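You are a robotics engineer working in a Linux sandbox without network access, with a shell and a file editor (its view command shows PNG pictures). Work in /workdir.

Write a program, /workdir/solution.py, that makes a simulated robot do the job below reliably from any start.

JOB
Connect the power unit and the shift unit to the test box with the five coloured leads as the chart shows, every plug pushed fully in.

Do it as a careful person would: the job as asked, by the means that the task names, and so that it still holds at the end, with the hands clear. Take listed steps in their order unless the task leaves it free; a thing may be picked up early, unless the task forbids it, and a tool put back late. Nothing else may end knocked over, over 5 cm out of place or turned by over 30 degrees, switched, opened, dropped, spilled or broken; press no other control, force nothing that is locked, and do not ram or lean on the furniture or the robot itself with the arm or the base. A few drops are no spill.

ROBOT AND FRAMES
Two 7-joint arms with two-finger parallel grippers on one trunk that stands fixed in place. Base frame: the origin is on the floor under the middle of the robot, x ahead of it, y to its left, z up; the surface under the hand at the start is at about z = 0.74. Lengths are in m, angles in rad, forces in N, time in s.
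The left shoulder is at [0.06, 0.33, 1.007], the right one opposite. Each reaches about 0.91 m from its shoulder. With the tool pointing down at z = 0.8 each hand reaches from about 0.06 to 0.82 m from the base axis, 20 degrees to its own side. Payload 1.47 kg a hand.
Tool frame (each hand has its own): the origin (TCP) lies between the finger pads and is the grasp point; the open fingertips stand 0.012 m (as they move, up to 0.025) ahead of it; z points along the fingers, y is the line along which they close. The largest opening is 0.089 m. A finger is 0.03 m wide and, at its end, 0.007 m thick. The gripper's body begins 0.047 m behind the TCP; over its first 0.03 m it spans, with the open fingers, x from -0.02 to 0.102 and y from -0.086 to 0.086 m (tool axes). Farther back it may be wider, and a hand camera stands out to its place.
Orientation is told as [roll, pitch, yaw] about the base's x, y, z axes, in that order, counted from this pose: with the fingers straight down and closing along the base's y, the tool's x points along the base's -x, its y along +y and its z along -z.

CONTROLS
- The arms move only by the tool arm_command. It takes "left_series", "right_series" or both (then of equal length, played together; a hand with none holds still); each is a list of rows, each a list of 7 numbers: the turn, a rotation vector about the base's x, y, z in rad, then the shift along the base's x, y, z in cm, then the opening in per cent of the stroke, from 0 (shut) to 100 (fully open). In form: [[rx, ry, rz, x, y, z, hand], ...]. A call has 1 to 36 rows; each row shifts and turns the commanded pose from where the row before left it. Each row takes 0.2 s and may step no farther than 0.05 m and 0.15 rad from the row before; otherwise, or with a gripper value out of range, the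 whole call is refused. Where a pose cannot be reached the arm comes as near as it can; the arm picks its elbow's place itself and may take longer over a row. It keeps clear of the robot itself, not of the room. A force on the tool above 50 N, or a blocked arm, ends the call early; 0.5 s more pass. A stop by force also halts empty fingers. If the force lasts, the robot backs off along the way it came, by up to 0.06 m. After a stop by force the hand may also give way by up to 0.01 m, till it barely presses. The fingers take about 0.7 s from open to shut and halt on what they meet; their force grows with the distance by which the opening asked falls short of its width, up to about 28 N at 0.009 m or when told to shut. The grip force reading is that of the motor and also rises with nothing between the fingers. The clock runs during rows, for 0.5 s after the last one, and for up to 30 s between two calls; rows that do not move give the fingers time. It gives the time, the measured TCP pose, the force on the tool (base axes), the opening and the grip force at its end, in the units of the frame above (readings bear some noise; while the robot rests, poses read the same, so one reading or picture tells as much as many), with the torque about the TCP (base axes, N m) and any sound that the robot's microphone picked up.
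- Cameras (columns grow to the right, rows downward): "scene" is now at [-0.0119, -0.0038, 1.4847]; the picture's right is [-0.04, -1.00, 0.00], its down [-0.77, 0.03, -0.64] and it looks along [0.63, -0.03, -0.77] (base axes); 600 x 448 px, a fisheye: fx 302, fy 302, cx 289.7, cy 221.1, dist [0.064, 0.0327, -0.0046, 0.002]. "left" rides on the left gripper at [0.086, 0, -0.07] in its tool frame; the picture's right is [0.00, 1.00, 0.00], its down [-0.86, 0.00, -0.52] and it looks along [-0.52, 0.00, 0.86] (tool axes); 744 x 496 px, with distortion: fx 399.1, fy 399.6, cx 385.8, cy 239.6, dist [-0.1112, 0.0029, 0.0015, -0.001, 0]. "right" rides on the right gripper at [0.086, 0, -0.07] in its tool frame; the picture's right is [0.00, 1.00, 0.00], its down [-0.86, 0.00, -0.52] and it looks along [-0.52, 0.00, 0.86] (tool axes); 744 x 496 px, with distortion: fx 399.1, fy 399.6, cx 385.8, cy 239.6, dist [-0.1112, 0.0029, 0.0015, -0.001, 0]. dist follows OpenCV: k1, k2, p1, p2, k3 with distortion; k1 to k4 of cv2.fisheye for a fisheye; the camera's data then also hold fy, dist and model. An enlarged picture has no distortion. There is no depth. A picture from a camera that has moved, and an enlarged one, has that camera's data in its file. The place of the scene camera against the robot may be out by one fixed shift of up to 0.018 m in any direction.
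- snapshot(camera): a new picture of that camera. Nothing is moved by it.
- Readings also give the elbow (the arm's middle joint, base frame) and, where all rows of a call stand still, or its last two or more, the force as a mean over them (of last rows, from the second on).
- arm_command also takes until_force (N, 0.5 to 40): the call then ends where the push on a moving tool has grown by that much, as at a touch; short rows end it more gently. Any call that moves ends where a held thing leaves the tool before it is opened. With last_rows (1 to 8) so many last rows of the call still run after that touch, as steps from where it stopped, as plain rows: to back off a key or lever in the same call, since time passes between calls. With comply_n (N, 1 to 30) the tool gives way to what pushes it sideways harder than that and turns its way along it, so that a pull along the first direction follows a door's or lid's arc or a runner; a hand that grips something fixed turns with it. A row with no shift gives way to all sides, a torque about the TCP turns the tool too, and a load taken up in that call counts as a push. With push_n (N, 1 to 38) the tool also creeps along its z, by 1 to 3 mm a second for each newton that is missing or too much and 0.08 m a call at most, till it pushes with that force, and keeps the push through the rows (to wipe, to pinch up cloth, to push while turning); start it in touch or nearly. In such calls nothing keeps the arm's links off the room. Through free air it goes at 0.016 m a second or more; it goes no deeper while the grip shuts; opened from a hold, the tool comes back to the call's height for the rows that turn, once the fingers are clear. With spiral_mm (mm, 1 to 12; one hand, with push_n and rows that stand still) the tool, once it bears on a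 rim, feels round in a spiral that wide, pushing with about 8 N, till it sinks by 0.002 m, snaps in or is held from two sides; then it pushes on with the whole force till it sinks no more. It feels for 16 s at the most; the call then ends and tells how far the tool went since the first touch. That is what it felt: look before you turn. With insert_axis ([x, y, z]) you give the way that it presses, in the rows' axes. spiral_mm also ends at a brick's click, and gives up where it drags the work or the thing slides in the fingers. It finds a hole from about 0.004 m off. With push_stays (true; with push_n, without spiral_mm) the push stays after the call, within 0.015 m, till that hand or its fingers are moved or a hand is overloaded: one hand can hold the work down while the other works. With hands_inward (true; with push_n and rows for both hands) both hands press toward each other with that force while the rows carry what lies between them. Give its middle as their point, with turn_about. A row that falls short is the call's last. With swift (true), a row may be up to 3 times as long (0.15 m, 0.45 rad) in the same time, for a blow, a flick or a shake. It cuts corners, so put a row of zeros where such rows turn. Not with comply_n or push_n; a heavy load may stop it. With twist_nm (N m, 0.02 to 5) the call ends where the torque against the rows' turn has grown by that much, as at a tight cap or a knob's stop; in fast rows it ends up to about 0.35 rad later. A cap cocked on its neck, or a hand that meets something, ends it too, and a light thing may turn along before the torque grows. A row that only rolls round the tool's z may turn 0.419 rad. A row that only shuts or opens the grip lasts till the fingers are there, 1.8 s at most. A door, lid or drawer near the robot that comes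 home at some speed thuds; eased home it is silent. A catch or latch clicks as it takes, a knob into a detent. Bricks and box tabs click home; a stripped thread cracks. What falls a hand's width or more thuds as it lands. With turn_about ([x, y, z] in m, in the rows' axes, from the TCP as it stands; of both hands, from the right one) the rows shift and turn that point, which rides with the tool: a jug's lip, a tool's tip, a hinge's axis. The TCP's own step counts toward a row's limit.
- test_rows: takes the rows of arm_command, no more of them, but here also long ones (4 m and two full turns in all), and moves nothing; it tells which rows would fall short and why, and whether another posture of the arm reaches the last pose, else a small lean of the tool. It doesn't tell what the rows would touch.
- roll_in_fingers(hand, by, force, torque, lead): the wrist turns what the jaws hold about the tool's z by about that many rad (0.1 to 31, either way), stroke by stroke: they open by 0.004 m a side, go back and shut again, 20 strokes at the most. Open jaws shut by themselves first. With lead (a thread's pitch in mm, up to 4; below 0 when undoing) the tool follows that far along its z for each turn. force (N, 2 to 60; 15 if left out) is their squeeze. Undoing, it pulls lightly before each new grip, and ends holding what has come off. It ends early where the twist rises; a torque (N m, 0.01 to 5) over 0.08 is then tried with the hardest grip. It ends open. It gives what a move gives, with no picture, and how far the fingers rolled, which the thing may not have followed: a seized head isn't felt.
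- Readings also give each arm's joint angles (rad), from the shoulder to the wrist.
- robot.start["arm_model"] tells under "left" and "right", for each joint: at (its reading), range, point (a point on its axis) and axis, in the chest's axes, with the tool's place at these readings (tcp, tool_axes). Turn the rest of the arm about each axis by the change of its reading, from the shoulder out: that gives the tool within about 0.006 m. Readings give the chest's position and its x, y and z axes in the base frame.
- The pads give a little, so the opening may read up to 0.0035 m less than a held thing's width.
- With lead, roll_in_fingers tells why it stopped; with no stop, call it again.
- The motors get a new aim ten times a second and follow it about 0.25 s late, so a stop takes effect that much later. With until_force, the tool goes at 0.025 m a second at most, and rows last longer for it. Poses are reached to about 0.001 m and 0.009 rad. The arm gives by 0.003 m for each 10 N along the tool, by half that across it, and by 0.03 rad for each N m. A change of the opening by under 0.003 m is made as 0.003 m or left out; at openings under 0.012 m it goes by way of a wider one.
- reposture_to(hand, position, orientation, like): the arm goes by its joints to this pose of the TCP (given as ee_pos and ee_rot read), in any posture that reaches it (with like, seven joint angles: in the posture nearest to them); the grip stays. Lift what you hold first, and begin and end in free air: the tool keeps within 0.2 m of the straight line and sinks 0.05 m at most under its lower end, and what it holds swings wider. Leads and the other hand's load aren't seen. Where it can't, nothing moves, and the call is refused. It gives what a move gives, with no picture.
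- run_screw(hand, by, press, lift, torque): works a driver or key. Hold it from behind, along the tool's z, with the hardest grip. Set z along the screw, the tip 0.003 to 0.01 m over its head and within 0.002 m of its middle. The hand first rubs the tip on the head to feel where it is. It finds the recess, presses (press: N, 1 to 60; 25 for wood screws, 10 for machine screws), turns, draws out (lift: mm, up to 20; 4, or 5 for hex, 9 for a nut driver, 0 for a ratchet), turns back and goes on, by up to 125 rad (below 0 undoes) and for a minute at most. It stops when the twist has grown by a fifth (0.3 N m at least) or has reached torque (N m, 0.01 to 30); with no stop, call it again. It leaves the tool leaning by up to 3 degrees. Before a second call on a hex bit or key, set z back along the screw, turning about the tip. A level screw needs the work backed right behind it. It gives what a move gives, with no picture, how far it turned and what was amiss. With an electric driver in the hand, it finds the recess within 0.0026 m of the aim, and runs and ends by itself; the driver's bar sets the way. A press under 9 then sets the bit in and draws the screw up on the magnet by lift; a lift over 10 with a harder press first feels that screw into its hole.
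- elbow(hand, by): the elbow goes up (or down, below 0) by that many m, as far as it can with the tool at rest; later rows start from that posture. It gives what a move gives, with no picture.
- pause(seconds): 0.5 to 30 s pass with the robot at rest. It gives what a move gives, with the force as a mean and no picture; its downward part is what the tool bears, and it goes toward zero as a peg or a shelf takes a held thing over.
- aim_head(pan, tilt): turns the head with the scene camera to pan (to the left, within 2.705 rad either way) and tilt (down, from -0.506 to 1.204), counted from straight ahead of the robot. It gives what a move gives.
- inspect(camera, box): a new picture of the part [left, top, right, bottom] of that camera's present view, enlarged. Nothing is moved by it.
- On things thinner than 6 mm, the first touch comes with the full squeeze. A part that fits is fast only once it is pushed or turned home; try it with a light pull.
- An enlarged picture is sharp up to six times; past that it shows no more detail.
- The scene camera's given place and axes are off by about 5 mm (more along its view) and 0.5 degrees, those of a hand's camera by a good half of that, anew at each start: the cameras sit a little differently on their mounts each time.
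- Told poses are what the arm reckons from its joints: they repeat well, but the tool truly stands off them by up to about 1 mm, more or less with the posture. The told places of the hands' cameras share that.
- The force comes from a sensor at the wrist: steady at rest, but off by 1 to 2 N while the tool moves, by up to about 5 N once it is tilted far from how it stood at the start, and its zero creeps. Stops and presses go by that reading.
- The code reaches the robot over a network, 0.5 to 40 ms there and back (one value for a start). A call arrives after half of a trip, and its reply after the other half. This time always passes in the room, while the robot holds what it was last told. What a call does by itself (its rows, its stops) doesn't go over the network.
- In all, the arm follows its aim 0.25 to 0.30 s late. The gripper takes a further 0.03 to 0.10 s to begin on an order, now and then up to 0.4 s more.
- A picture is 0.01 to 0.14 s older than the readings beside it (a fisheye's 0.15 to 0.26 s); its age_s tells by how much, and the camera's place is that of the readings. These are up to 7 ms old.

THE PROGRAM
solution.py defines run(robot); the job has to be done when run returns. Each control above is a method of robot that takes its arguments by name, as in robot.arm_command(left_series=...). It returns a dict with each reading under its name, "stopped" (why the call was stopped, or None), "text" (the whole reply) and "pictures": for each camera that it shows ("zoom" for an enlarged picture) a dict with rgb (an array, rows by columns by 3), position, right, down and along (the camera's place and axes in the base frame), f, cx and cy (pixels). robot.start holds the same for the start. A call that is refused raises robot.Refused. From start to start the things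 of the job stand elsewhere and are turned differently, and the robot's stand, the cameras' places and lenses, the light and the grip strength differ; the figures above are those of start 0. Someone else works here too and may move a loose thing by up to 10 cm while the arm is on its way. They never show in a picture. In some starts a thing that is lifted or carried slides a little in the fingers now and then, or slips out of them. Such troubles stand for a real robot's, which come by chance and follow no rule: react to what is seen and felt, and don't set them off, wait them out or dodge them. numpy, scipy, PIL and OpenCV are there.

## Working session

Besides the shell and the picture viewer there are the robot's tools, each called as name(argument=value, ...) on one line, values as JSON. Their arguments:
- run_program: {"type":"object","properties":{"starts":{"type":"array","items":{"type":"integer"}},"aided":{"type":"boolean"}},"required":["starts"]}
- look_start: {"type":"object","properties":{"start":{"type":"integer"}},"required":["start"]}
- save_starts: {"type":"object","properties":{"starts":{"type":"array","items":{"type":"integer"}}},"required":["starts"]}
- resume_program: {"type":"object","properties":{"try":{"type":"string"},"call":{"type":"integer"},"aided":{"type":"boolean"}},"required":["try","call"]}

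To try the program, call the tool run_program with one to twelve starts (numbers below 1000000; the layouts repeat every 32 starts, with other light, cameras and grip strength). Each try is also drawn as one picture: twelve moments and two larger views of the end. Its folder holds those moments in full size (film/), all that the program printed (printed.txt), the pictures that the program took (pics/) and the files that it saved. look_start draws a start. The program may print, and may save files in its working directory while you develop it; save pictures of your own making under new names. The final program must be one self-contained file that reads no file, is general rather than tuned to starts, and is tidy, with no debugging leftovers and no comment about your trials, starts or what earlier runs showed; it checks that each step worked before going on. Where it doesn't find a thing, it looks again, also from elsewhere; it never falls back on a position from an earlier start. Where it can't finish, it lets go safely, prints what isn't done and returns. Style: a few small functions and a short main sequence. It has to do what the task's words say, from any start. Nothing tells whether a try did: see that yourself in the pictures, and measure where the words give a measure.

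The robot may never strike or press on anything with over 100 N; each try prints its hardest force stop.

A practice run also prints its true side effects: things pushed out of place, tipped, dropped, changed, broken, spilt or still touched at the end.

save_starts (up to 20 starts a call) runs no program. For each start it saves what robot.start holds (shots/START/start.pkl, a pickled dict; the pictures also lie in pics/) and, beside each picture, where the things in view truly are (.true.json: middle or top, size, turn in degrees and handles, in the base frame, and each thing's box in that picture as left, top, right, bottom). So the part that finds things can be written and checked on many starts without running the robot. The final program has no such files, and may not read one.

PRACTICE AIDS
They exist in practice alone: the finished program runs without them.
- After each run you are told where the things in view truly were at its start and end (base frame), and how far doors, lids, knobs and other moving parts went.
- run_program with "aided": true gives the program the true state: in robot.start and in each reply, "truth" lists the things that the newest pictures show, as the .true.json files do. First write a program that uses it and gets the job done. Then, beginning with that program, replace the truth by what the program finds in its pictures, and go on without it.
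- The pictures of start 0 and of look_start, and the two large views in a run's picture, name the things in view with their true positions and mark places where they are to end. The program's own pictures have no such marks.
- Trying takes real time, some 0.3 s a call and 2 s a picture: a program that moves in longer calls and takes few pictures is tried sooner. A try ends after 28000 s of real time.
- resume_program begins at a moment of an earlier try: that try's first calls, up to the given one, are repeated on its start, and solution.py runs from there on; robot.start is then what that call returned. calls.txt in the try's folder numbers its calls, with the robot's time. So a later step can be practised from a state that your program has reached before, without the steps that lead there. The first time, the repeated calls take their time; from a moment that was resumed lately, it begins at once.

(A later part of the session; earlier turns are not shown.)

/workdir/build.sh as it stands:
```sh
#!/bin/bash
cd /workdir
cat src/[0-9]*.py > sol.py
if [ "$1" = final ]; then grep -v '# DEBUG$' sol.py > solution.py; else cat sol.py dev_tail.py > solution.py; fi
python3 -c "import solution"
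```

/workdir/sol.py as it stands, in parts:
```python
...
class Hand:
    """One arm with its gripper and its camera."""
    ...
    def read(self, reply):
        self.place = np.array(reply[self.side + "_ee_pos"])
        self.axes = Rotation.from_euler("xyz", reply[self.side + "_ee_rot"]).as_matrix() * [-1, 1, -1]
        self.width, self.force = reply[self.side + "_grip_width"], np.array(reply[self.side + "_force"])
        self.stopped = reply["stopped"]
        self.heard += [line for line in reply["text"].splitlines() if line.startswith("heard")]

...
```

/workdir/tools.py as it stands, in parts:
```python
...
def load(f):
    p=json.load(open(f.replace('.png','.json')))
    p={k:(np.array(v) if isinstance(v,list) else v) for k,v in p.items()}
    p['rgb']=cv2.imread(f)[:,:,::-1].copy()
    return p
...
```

View /workdir/view/a.png

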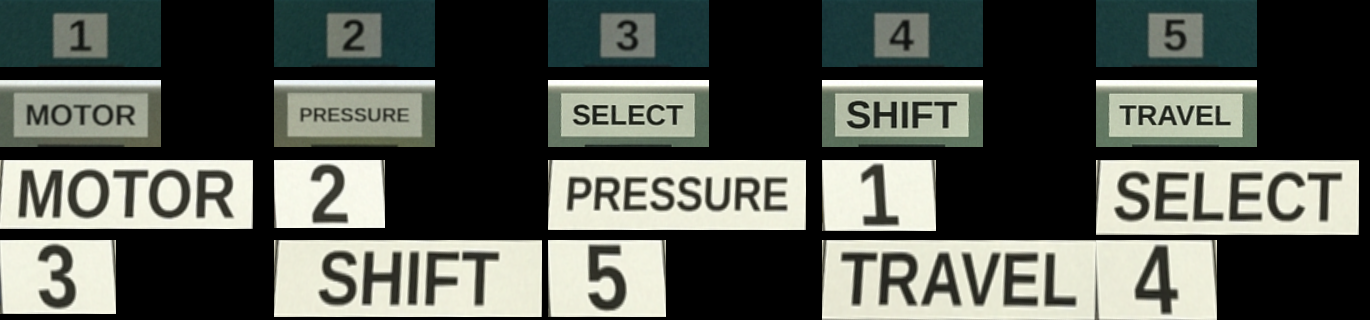

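View /workdir/view/b.png

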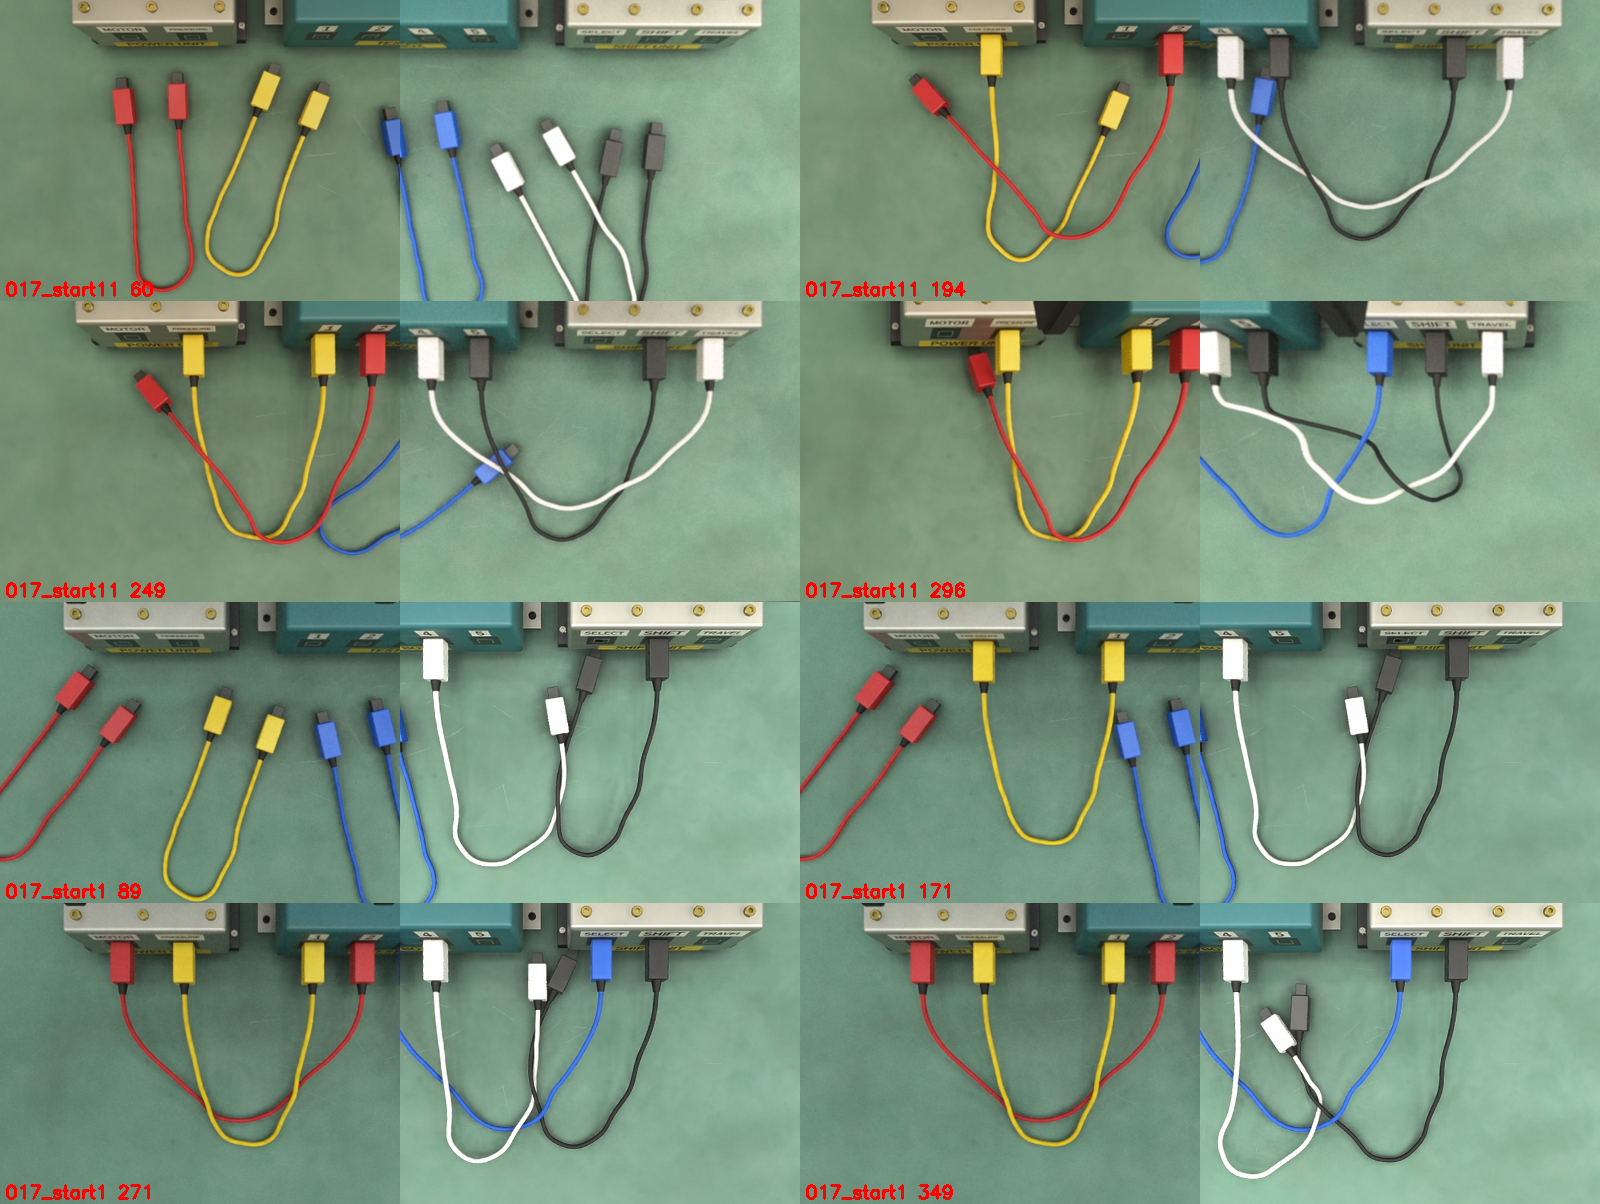

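```bash
cd /workdir && cat > t10.py <<'E'
import re,glob,numpy as np,sys,collections
rows=[]
for d in sorted(glob.glob('runs/%s_*'%sys.argv[1])):
    for l in open(d+'/log.txt'):
        m=re.match(r'\s*check (\w+) (\S+) (\S+) (\S+) truth d=\[(.*?)\] dyaw=(\S+) tilt=(\d+)',l)
        if m: rows.append((d[5:],m[1],float(m[2]),float(m[3]),float(m[4]),*map(float,m[5].split()),float(m[6]),float(m[7])))
g=collections.defaultdict(list)
for r in rows:
    if abs(r[5])<15: g[r[0],r[1]].append(r[2:])
for k,v in g.items():
    v=np.array(v); print(k,len(v),'gap',v[:,0].min(),v[:,0].max(),'aside',v[:,1].min(),v[:,1].max(),'rate',v[:,2].min(),'true dx',v[:,3].min(),v[:,3].max())
E
python3 t10.py 017; python3 - <<'E'
import pickle
s,log=pickle.load(open('/workdir/runs/017_start1/rec.pkl','rb'))
for i in range(172,180):
    n,kw,r=log[i]
    print(i+1,n,{k:(v if not k.endswith('series') else len(v)) for k,v in kw.items()},r.get('right_ee_pos'),r.get('right_force'),r.get('right_moment'),r.get('right_grip_width'),r['stopped'])
E
```

```text
('017_start1', 'black') 29 gap -0.8 0.2 aside -1.0 0.7 rate 0.49 true dx -0.2 -0.2
('017_start1', 'white') 19 gap -0.7 0.4 aside -1.2 -0.4 rate 0.56 true dx -0.0 -0.0
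('017_start1', 'yellow') 48 gap -0.1 0.7 aside -0.8 1.6 rate 0.62 true dx 0.1 0.3
('017_start1', 'blue') 38 gap -0.3 2.0 aside -2.9 2.0 rate 0.56 true dx -3.1 -0.1
('017_start1', 'red') 35 gap -0.3 0.6 aside -0.5 1.4 rate 0.59 true dx 0.1 0.5
('017_start11', 'white') 53 gap -0.5 1.4 aside -1.2 1.4 rate 0.47 true dx -0.6 0.5
('017_start11', 'black') 53 gap -1.3 0.3 aside -1.8 0.2 rate 0.45 true dx 0.4 0.6
('017_start11', 'red') 27 gap -1.0 0.1 aside -0.8 0.1 rate 0.58 true dx 0.6 0.6
('017_start11', 'yellow') 46 gap -1.2 0.2 aside -0.7 0.2 rate 0.58 true dx 0.6 0.6
('017_start11', 'blue') 41 gap -0.9 0.5 aside -1.5 0.2 rate 0.57 true dx 0.5 0.5
('017_start13', 'white') 13 gap -1.0 0.5 aside 0.5 1.3 rate 0.51 true dx -1.2 0.6
('017_start13', 'black') 11 gap -0.5 0.7 aside 0.1 1.4 rate 0.47 true dx -0.9 0.4
('017_start13', 'blue') 16 gap -1.5 0.1 aside -1.5 0.6 rate 0.52 true dx -0.6 0.8
('017_start13', 'yellow') 13 gap -1.1 0.4 aside -1.7 -0.2 rate 0.55 true dx 0.4 1.1
('017_start13', 'red') 9 gap -1.5 0.4 aside -1.7 -0.5 rate 0.54 true dx 0.5 1.1
('017_start3', 'white') 19 gap -0.2 0.7 aside -1.0 0.1 rate 0.52 true dx -0.2 0.6
('017_start3', 'black') 11 gap -0.6 0.3 aside -0.7 0.1 rate 0.5 true dx -0.3 0.5
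('017_start3', 'blue') 13 gap -0.4 0.5 aside -1.2 -0.4 rate 0.61 true dx -0.1 0.4
('017_start3', 'red') 8 gap -0.7 0.1 aside -1.9 -1.0 rate 0.59 true dx 0.0 0.9
('017_start3', 'yellow') 6 gap -0.9 0.5 aside -1.2 -0.8 rate 0.62 true dx -0.0 0.9
('017_start5', 'blue') 19 gap -1.7 0.5 aside -0.4 0.5 rate 0.52 true dx -0.0 0.4
('017_start5', 'yellow') 11 gap -1.8 0.0 aside -0.0 0.9 rate 0.53 true dx -0.0 0.6
('017_start5', 'red') 10 gap -1.9 -0.7 aside -0.5 0.9 rate 0.54 true dx 0.1 0.6
('017_start5', 'white') 9 gap -0.7 0.1 aside -0.5 0.7 rate 0.5 true dx -0.2 0.3
('017_start5', 'black') 9 gap -1.0 0.3 aside -0.6 1.1 rate 0.47 true dx -0.1 0.2
('017_start7', 'blue') 19 gap -1.7 0.1 aside -0.5 0.3 rate 0.53 true dx 1.1 1.8
('017_start7', 'red') 12 gap -1.6 -0.9 aside -0.8 0.1 rate 0.54 true dx 0.8 1.2
('017_start7', 'yellow') 8 gap -1.4 -0.9 aside -0.1 0.1 rate 0.57 true dx 0.8 1.1
('017_start7', 'white') 8 gap -0.8 1.4 aside 0.1 0.8 rate 0.53 true dx 1.0 1.6
('017_start7', 'black') 8 gap -1.3 0.6 aside -0.6 1.3 rate 0.47 true dx 1.0 1.7
('017_start8', 'white') 27 gap -0.4 3.2 aside -0.2 2.8 rate 0.54 true dx -1.3 1.0
('017_start8', 'black') 27 gap -0.8 0.0 aside -1.2 2.8 rate 0.47 true dx -0.3 1.1
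('017_start8', 'yellow') 19 gap -0.3 0.3 aside -0.3 0.1 rate 0.57 true dx 0.7 0.7
('017_start8', 'blue') 8 gap -0.8 0.4 aside -0.6 0.4 rate 0.57 true dx 0.7 1.2
('017_start8', 'red') 11 gap -0.7 -0.1 aside -0.6 0.1 rate 0.56 true dx 0.8 0.8
173 inspect {'camera': 'right', 'box': [245, 0, 521, 245]} None None None None None
174 arm_command {'right_series': 3} [0.3614, -0.1619, 0.8253] [-0.3, 0.0, 0.1] [0.0, -0.04, 0.0] 0.0163 None
175 arm_command {'right_series': 3, 'until_force': 3.5} [0.3618, -0.1607, 0.7656] [-0.5, -0.3, 0.4] [0.04, -0.08, -0.01] 0.0163 stopped in row 3 (right hand): the force on the tool passed its limit at 50 N (the readings are from after the stop); the commanded pose is now the measured one
176 arm_command {'right_series': 2} [0.3619, -0.1607, 0.7656] [-0.1, -0.4, 0.5] [0.07, -0.04, -0.01] 0.0053 None
177 arm_command {'right_series': 5, 'until_force': 5} [0.3363, -0.1234, 0.7655] [0.2, -0.1, 0.0] [0.03, 0.0, -0.01] 0.0053 None
178 arm_command {'right_series': 2} [0.3363, -0.1234, 0.7655] [0.0, -0.1, 0.0] [0.01, -0.02, -0.01] 0.0163 None
179 arm_command {'right_series': 7} [0.3365, -0.1237, 0.8994] [-0.3, 0.0, -0.2] [0.0, -0.04, 0.0] 0.0163 None
180 arm_command {'left_series': 9} [0.3364, -0.1234, 0.8997] [-0.2, -0.1, 0.1] [0.02, -0.04, -0.01] 0.0163 None
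```

```bash
cd /workdir && python3 - <<'E'
import pickle,numpy as np
s,log=pickle.load(open('/workdir/runs/017_start8/rec.pkl','rb'))
for i in range(108,128):
    n,kw,r=log[i]
    print(i+1,n,{k:(v if not k.endswith('series') else len(v)) for k,v in kw.items() if k not in('insert_axis','turn_about','box')},r.get('right_ee_pos'),r.get('right_force'),r.get('right_grip_width'),(r['stopped'] or '')[:40],[l for l in r['text'].splitlines() if l.startswith('heard')])
s,log=pickle.load(open('/workdir/runs/017_start7/rec.pkl','rb'))
print([i+1 for i,(n,kw,r) in enumerate(log) if 'spiral_mm' in kw], [list(kw)[0] for i,(n,kw,r) in enumerate(log) if 'spiral_mm' in kw])
E
```

```text
109 arm_command {'right_series': 5} [0.4523, -0.042, 0.9009] [0.1, -0.1, 0.3] 0.0888  []
110 arm_command {'right_series': 3} [0.4479, -0.0436, 0.8248] [0.4, -0.3, 0.5] 0.0314  []
111 arm_command {'right_series': 2, 'until_force': 3.5} [0.4467, -0.0442, 0.8016] [-0.1, -0.5, 0.5] 0.0314  []
112 arm_command {'right_series': 2} [0.4465, -0.0444, 0.8015] [-0.9, -0.8, 0.5] 0.0181  []
113 arm_command {'right_series': 2, 'push_n': 22, 'spiral_mm': 4} [0.4484, -0.0443, 0.8028] [-1.0, -0.7, 0.3] 0.0181 stopped in row 2 (right hand): it sank a []
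114 arm_command {'right_series': 2, 'push_n': 28, 'spiral_mm': 4} [0.4488, -0.0442, 0.8033] [-0.9, -0.7, 0.8] 0.0181 stopped in row 2 (right hand): it sank a []
115 arm_command {'right_series': 2, 'push_n': 32, 'spiral_mm': 4} [0.4492, -0.0444, 0.8036] [0.0, -0.2, -0.1] 0.0181 stopped in row 2 (right hand): it sank a []
116 arm_command {'right_series': 8} [0.4193, -0.0448, 0.8024] [0.3, -0.5, 0.2] 0.0181  ['heard: pop']
117 arm_command {'right_series': 2, 'until_force': 5} [0.4111, -0.044, 0.84] [0.5, -0.2, -0.5] 0.0181  []
118 inspect {'camera': 'right'} None None None  []
119 arm_command {'right_series': 4, 'until_force': 5} [0.4256, -0.0448, 0.802] [0.1, -0.6, 0.2] 0.0181  []
120 inspect {'camera': 'right'} None None None  []
121 arm_command {'right_series': 2, 'until_force': 5} [0.4359, -0.045, 0.801] [0.0, 0.0, 0.4] 0.0181  []
122 arm_command {'right_series': 2, 'push_n': 22, 'spiral_mm': 4} [0.4487, -0.0445, 0.8029] [-0.5, -1.0, 0.9] 0.0181 stopped in row 2 (right hand): it sank a ['heard: snap']
123 arm_command {'right_series': 2} [0.4487, -0.0445, 0.8029] [0.2, -0.5, 0.7] 0.0259  []
124 arm_command {'right_series': 6} [0.4499, -0.0441, 0.8993] [-0.2, 0.1, 0.3] 0.0259  []
125 arm_command {'left_series': 9} [0.4498, -0.0444, 0.8991] [0.3, 0.0, 0.3] 0.0259  []
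126 arm_command {'right_series': 5} [0.4447, -0.161, 0.9784] [0.4, -1.4, 0.5] 0.0888  []
127 inspect {'camera': 'left'} None None None  []
128 inspect {'camera': 'right'} None None None  []
[58, 79, 100, 121, 142, 163, 184, 205, 226, 247] ['right_series', 'left_series', 'left_series', 'left_series', 'right_series', 'right_series', 'left_series', 'right_series', 'right_series', 'left_series']
```

```bash
cd /workdir && python3 - <<'E'
import pickle,glob,collections
for d in sorted(glob.glob('runs/01[3-7]_*')):
    try: s,log=pickle.load(open(d+'/rec.pkl','rb'))
    except Exception: continue
    H=[(i+1,l[7:]) for i,(n,kw,r) in enumerate(log) for l in r['text'].splitlines() if l.startswith('heard')]
    print(d,sum(h[1]=='snap' for h in H),[h for h in H if h[1]!='snap'])
E
cp src/90_main.py main_keep.txt
cat > exp_tail.py <<'E'
def _run(robot):
    h=Hand(robot,'right') if 'right' in robot.start['pictures'] else None
    p0=np.array(robot.start['right_ee_pos']); 
    def step(dx,dy=0,dz=0,n=1):
        r=robot.arm_command(right_series=[[0,0,0,dx/10/n,dy/10/n,dz/10/n,0]]*n+[[0,0,0,0,0,0,0]]*2)
        t=[t for t in r.get('truth',[]) if 'plug' in t['name'] and abs(t['centre'][1]-p0[1])<0.01 and t['centre'][2]>0.77]
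        print('!',(1000*(np.array(r['right_ee_pos'])-p0)).round(1),r['right_force'],[l[7:] for l in r['text'].splitlines() if l.startswith('heard')],[(x['centre'][0],x['yaw'],x.get('tilt')) for x in t])
    for k in range(10): step(-0.8)
    for k in range(12): step(1.0)
E
cat sol.py dev_tail.py exp_tail.py | sed 's/\[-600:\]/[-3000:]/' > solution.py
```

```text
runs/013_start0 10 []
runs/014_start1 9 []
runs/014_start11 8 []
runs/014_start13 8 []
runs/014_start19 8 []
runs/014_start3 8 []
runs/014_start5 8 []
runs/014_start7 9 []
runs/014_start8 8 []
runs/015_start8 0 []
runs/016_start8 0 []
runs/017_start1 10 [(357, 'pop, pop')]
runs/017_start11 9 [(204, 'thud'), (259, 'thud')]
runs/017_start13 10 []
runs/017_start19 0 []
runs/017_start3 10 []
runs/017_start5 10 []
runs/017_start7 10 []
runs/017_start8 11 [(116, 'pop')]
```

resume_program(try="017_start7", call=58, aided=true)

```text
start 7: the program ran to its end; ended at 106 s after 22 calls; force stops 0; side effects: tb blue lead a is still touched; picture: runs/018_start7/film.png
truly, at the start (base frame, m): red lead middle [0.256, 0.202, 0.744]; red plug middle [0.367, 0.261, 0.747], turned -72.0 degrees; red plug middle [0.367, 0.232, 0.747], turned -59.0 degrees; yellow lead middle [0.298, 0.14, 0.745]; yellow plug middle [0.42, 0.14, 0.747], turned -99.0 degrees; yellow plug middle [0.407, 0.088, 0.747], turned -106.0 degrees; blue lead middle [0.294, -0.002, 0.743]; blue plug middle [0.412, -0.038, 0.747], turned -94.0 degrees; blue plug middle [0.415, 0.018, 0.747], turned -94.0 degrees; white lead middle [0.276, -0.152, 0.743]; white plug middle [0.399, -0.149, 0.747], turned -75.0 degrees; white plug middle [0.385, -0.095, 0.747], turned -75.0 degrees; black lead middle [0.257, -0.28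, 0.743]; black plug middle [0.377, -0.254, 0.747], turned -65.0 degrees; black plug middle [0.353, -0.204, 0.747], turned -65.0 degrees
truly, at the end (base frame, m): red lead middle [0.256, 0.202, 0.744]; red plug middle [0.367, 0.261, 0.747], turned -72.0 degrees; red plug middle [0.367, 0.232, 0.747], turned -59.0 degrees; yellow lead middle [0.298, 0.14, 0.745]; yellow plug middle [0.42, 0.14, 0.747], turned -99.0 degrees; yellow plug middle [0.407, 0.088, 0.747], turned -106.0 degrees; blue lead middle [0.338, -0.124, 0.755]; blue plug middle [0.462, -0.195, 0.783], turned -90.0 degrees; blue plug middle [0.419, 0.011, 0.747], turned -45.0 degrees; white lead middle [0.276, -0.152, 0.743]; white plug middle [0.399, -0.149, 0.747], turned -75.0 degrees; white plug middle [0.385, -0.095, 0.747], turned -75.0 degrees; black lead middle [0.257, -0.28, 0.743]; black plug middle [0.377, -0.254, 0.747], turned -65.0 degrees; black plug middle [0.353, -0.204, 0.747], turned -65.0 degrees
! [0. 0. 0.] [-1.2, -0.1, 0.1] [] [(0.463, -90.0, 89)]
! [-0.1  0.   0. ] [2.4, -0.1, -1.1] [] [(0.463, -90.0, 89)]
! [-0.1  0.  -0.1] [4.9, -0.1, -2.4] [] [(0.463, -90.0, 89)]
! [-0.1  0.  -0.1] [7.4, 0.2, -3.7] [] [(0.463, -90.0, 89)]
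! [-0.1  0.  -0.1] [7.3, 0.1, -3.6] [] [(0.463, -90.0, 89)]
! [-0.2  0.  -0.1] [9.8, 0.2, -5.1] [] [(0.463, -90.0, 89)]
! [-0.4  0.  -0.1] [11.8, 0.5, -6.0] [] [(0.463, -90.0, 89)]
! [-1.8 -0.1 -0.2] [11.9, 0.4, -5.6] [] [(0.461, -90.0, 89)]
! [-2.1 -0.1 -0.2] [11.9, 0.5, -5.7] [] [(0.461, -90.0, 89)]
! [-3.2 -0.2 -0.3] [11.8, 0.3, -5.7] [] [(0.46, -90.0, 89)]
! [-3.2 -0.2 -0.3] [10.2, 0.3, -4.9] [] [(0.46, -90.0, 89)]
! [-3.2 -0.2 -0.2] [7.7, 0.0, -3.4] [] [(0.46, -90.0, 89)]
! [-3.2 -0.2 -0.2] [5.4, -0.2, -2.1] [] [(0.46, -90.0, 89)]
! [-3.1 -0.2 -0.1] [3.0, -0.3, -0.8] [] [(0.46, -90.0, 89)]
! [-3.1 -0.2 -0.1] [0.0, -0.3, 0.7] [] [(0.46, -90.0, 89)]
! [-3.1 -0.2  0. ] [-2.9, -0.3, 1.8] [] [(0.46, -90.0, 89)]
! [-3.  -0.2  0. ] [-5.5, -0.5, 3.1] [] [(0.46, -90.0, 88)]
! [-3.  -0.2  0.1] [-8.1, -0.5, 4.5] [] [(0.46, -90.0, 88)]
! [-2.8 -0.1  0. ] [-11.8, -1.0, 8.5] [] [(0.46, -90.0, 88)]
! [-2.6 -0.2  0.4] [-12.1, -0.6, 7.0] [] [(0.46, -90.0, 88)]
! [-1.  0.  0.] [-12.0, -0.9, 8.5] [] [(0.462, -90.0, 88)]
! [-0.7  0.   0. ] [-11.6, -1.2, 7.0] [] [(0.462, -90.0, 88)]
```

```bash
cd /workdir && cat > calls.py <<'E'
import pickle,numpy as np,sys,glob
d=glob.glob('/workdir/runs/'+sys.argv[1])[0]
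s,log=pickle.load(open(d+'/rec.pkl','rb'))
col=sys.argv[4] if len(sys.argv)>4 else None
for i in range(int(sys.argv[2])-1,int(sys.argv[3])):
    n,kw,r=log[i]
    if n!='arm_command': print(i+1,n); continue
    side='left' if 'left_series' in kw else 'right'
    T=[(t['centre'],t['yaw'],t.get('tilt')) for t in r.get('truth') or [] if col and t['name']==col+' plug']
    T=sorted(T,key=lambda t:np.linalg.norm(np.array(t[0])-r[side+'_ee_pos']))[:1]
    print(i+1,side[0],len(kw[side+'_series']),{k[:5]:v for k,v in kw.items() if k in('until_force','push_n')} or '',np.round(r[side+'_ee_pos'],3),round(np.degrees(r[side+'_ee_rot'][2])),r[side+'_force'],r[side+'_grip_width'],(r['stopped'] or '')[28:70],*[l for l in r['text'].splitlines() if l.startswith('heard')],*T)
E
python3 calls.py 017_start11 197 207 red; python3 calls.py 017_start11 254 261 red;  python3 calls.py 017_start1 353 359 white
```

```text
197 l 3  [0.415 0.217 0.825] 44 [0.3, 0.1, -0.2] 0.0256  ([0.428, 0.228, 0.749], -47.0, 78)
198 l 3 {'until': 3.5} [0.416 0.216 0.768] 44 [0.4, 0.1, 0.0] 0.0256  ([0.428, 0.228, 0.749], -47.0, 78)
199 l 2  [0.416 0.216 0.768] 44 [0.4, 0.0, 0.1] 0.018  ([0.429, 0.227, 0.749], -45.0, 78)
200 l 3 {'until': 5} [0.409 0.216 0.84 ] 44 [0.4, 0.1, -0.4] 0.018  ([0.421, 0.228, 0.821], -46.0, 78)
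201 inspect
202 l 10 {'until': 5} [0.399 0.225 0.767] 0 [0.3, 0.0, 0.1] 0.018  ([0.416, 0.225, 0.749], -89.0, 78)
203 l 2  [0.399 0.225 0.767] 0 [0.3, 0.1, -0.1] 0.0259  ([0.417, 0.229, 0.749], -68.0, 81)
204 l 7  [0.399 0.226 0.9  ] 0 [0.3, 0.1, -0.2] 0.0259  heard: thud ([0.436, 0.207, 0.751], -53.0, 71)
205 l 5  [0.444 0.11  0.979] 0 [0.4, 0.1, 0.1] 0.0889  ([0.463, -0.005, 0.782], -91.0, 90)
206 r 8  [ 0.445 -0.21   0.978] 0 [0.3, -0.1, 0.1] 0.0889  ([0.463, -0.005, 0.782], -91.0, 90)
207 inspect
254 l 2  [0.42  0.194 0.766] 39 [0.4, 0.0, 0.0] 0.018  ([0.432, 0.204, 0.75], -51.0, 74)
255 l 3 {'until': 5} [0.411 0.194 0.84 ] 39 [0.5, 0.1, -0.2] 0.018  ([0.424, 0.204, 0.824], -51.0, 74)
256 inspect
257 l 9 {'until': 5} [0.393 0.214 0.767] 0 [0.6, 0.0, -0.1] 0.018  ([0.409, 0.214, 0.75], -90.0, 74)
258 l 2  [0.392 0.214 0.767] 0 [0.5, 0.1, -0.1] 0.0259  ([0.41, 0.218, 0.749], -68.0, 81)
259 l 7  [0.392 0.214 0.9  ] 0 [0.5, 0.1, -0.1] 0.0259  heard: thud ([0.454, 0.173, 0.75], -77.0, 74)
260 l 5  [0.445 0.11  0.979] 0 [0.5, -0.1, 0.1] 0.0889  ([0.463, -0.005, 0.782], -91.0, 90)
261 r 8  [ 0.445 -0.21   0.978] 0 [0.2, 0.0, -0.1] 0.0889  ([0.463, -0.005, 0.782], -91.0, 90)
353 r 3 {'until': 3.5} [ 0.358 -0.1    0.767] 34 [0.0, -0.2, -0.2] 0.0156 ): the force on the tool changed by as muc ([0.398, -0.073, 0.748], -56.0, 87)
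354 r 2  [ 0.358 -0.1    0.767] 34 [0.0, -0.4, -0.2] 0.0042  ([0.385, -0.06, 0.748], -26.0, 87)
355 r 6 {'until': 5} [ 0.311 -0.069  0.77 ] 34 [2.7, -0.6, -0.6] 0.0042 ): the force on the tool changed by as muc ([0.339, -0.031, 0.756], -27.0, 95)
356 r 2  [ 0.311 -0.069  0.77 ] 34 [4.4, -0.5, -0.1] 0.0152  ([0.35, -0.028, 0.75], -43.0, 90)
357 r 7  [ 0.31  -0.07   0.899] 34 [0.8, -0.5, -0.5] 0.016  heard: pop, pop ([0.331, -0.075, 0.762], -119.0, 31)
358 l 9  [0.445 0.159 0.978] 0 [-0.9, 0.1, -0.4] 0.0889  ([0.348, -0.1, 0.752], -116.0, 73)
359 r 6  [ 0.444 -0.16   0.978] 0 [-0.3, 0.0, 0.2] 0.0889  ([0.348, -0.1, 0.752], -116.0, 73)
```

```bash
cd /workdir && ./build.sh && cat > t11.py <<'E'
import re,glob,numpy as np,sys,collections
g=collections.defaultdict(list)
for d in sorted(glob.glob('runs/%s_*'%sys.argv[1])):
    for b in open(d+'/log.txt').read().split('PLUG ')[1:]:
        col=b.split()[0]
        for k,m in enumerate(re.finditer(r'fit (\S+) (\S+) truth d=\[(.*?)\] dyaw=(\S+) tilt=(\d+)',b)):
            g[col,k].append(int(m[1])-(int(m[5])-90))
for k,v in sorted(g.items()): print(k,sorted(collections.Counter(v).items()))
E
python3 t11.py 017; grep -n "peeks" t*.py | head -5; python3 calls.py 017_start13 197 208 white
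```

```text
('black', 0) [(-3, 1), (-2, 5), (-1, 6), (0, 1), (1, 3), (2, 1)]
('black', 1) [(-3, 2), (-2, 3), (-1, 7), (0, 1)]
('blue', 0) [(-2, 6), (-1, 6), (0, 4), (1, 1)]
('blue', 1) [(-3, 1), (-2, 4), (-1, 2), (0, 4), (1, 3), (2, 1)]
('red', 0) [(-2, 5), (-1, 4), (0, 5), (2, 1)]
('red', 1) [(-2, 3), (-1, 3), (0, 2), (1, 3), (2, 2)]
('reseat', 0) [(0, 1)]
('reseat', 1) [(-2, 1)]
('white', 0) [(-2, 9), (-1, 3), (1, 2)]
('white', 1) [(-3, 1), (-2, 5), (-1, 4), (2, 3), (3, 1)]
('yellow', 0) [(-2, 6), (-1, 4), (0, 2), (1, 2)]
('yellow', 1) [(-2, 3), (-1, 3), (0, 3), (1, 3), (2, 2)]
t6.py:6:if not os.path.exists('peeks.pkl'):
t6.py:22:    pickle.dump(P,open('peeks.pkl','wb'))
t6.py:23:P=pickle.load(open('peeks.pkl','rb'))
t7.py:5:P=pickle.load(open('peeks.pkl','rb'))
197 r 3  [ 0.422 -0.126  0.825] 36 [-0.5, 0.4, 0.0] 0.0255  ([0.432, -0.118, 0.747], -55.0, 90)
198 r 3 {'until': 3.5} [ 0.421 -0.126  0.767] 35 [-0.6, 0.4, 0.2] 0.0255  ([0.432, -0.118, 0.747], -55.0, 90)
199 r 2  [ 0.421 -0.126  0.767] 35 [-0.5, 0.4, 0.0] 0.018  ([0.433, -0.119, 0.747], -55.0, 90)
200 r 3 {'until': 5} [ 0.418 -0.126  0.791] 35 [-0.4, 0.3, -0.1] 0.0 ): the held thing left the tool; the comma ([0.433, -0.119, 0.747], -55.0, 90)
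201 r 2  [ 0.418 -0.126  0.791] 35 [-0.4, 0.3, -0.1] 0.0159  ([0.433, -0.119, 0.747], -55.0, 90)
202 r 6  [ 0.417 -0.126  0.9  ] 35 [-0.6, 0.3, -0.2] 0.0159  ([0.433, -0.119, 0.747], -55.0, 90)
203 l 9  [0.444 0.159 0.978] 0 [-0.6, 0.1, -0.7] 0.0888  ([0.433, -0.119, 0.747], -55.0, 90)
204 r 6  [ 0.444 -0.161  0.978] 0 [-0.1, 0.3, -0.1] 0.0888  ([0.433, -0.119, 0.747], -55.0, 90)
205 inspect
206 inspect
207 inspect
208 inspect
```

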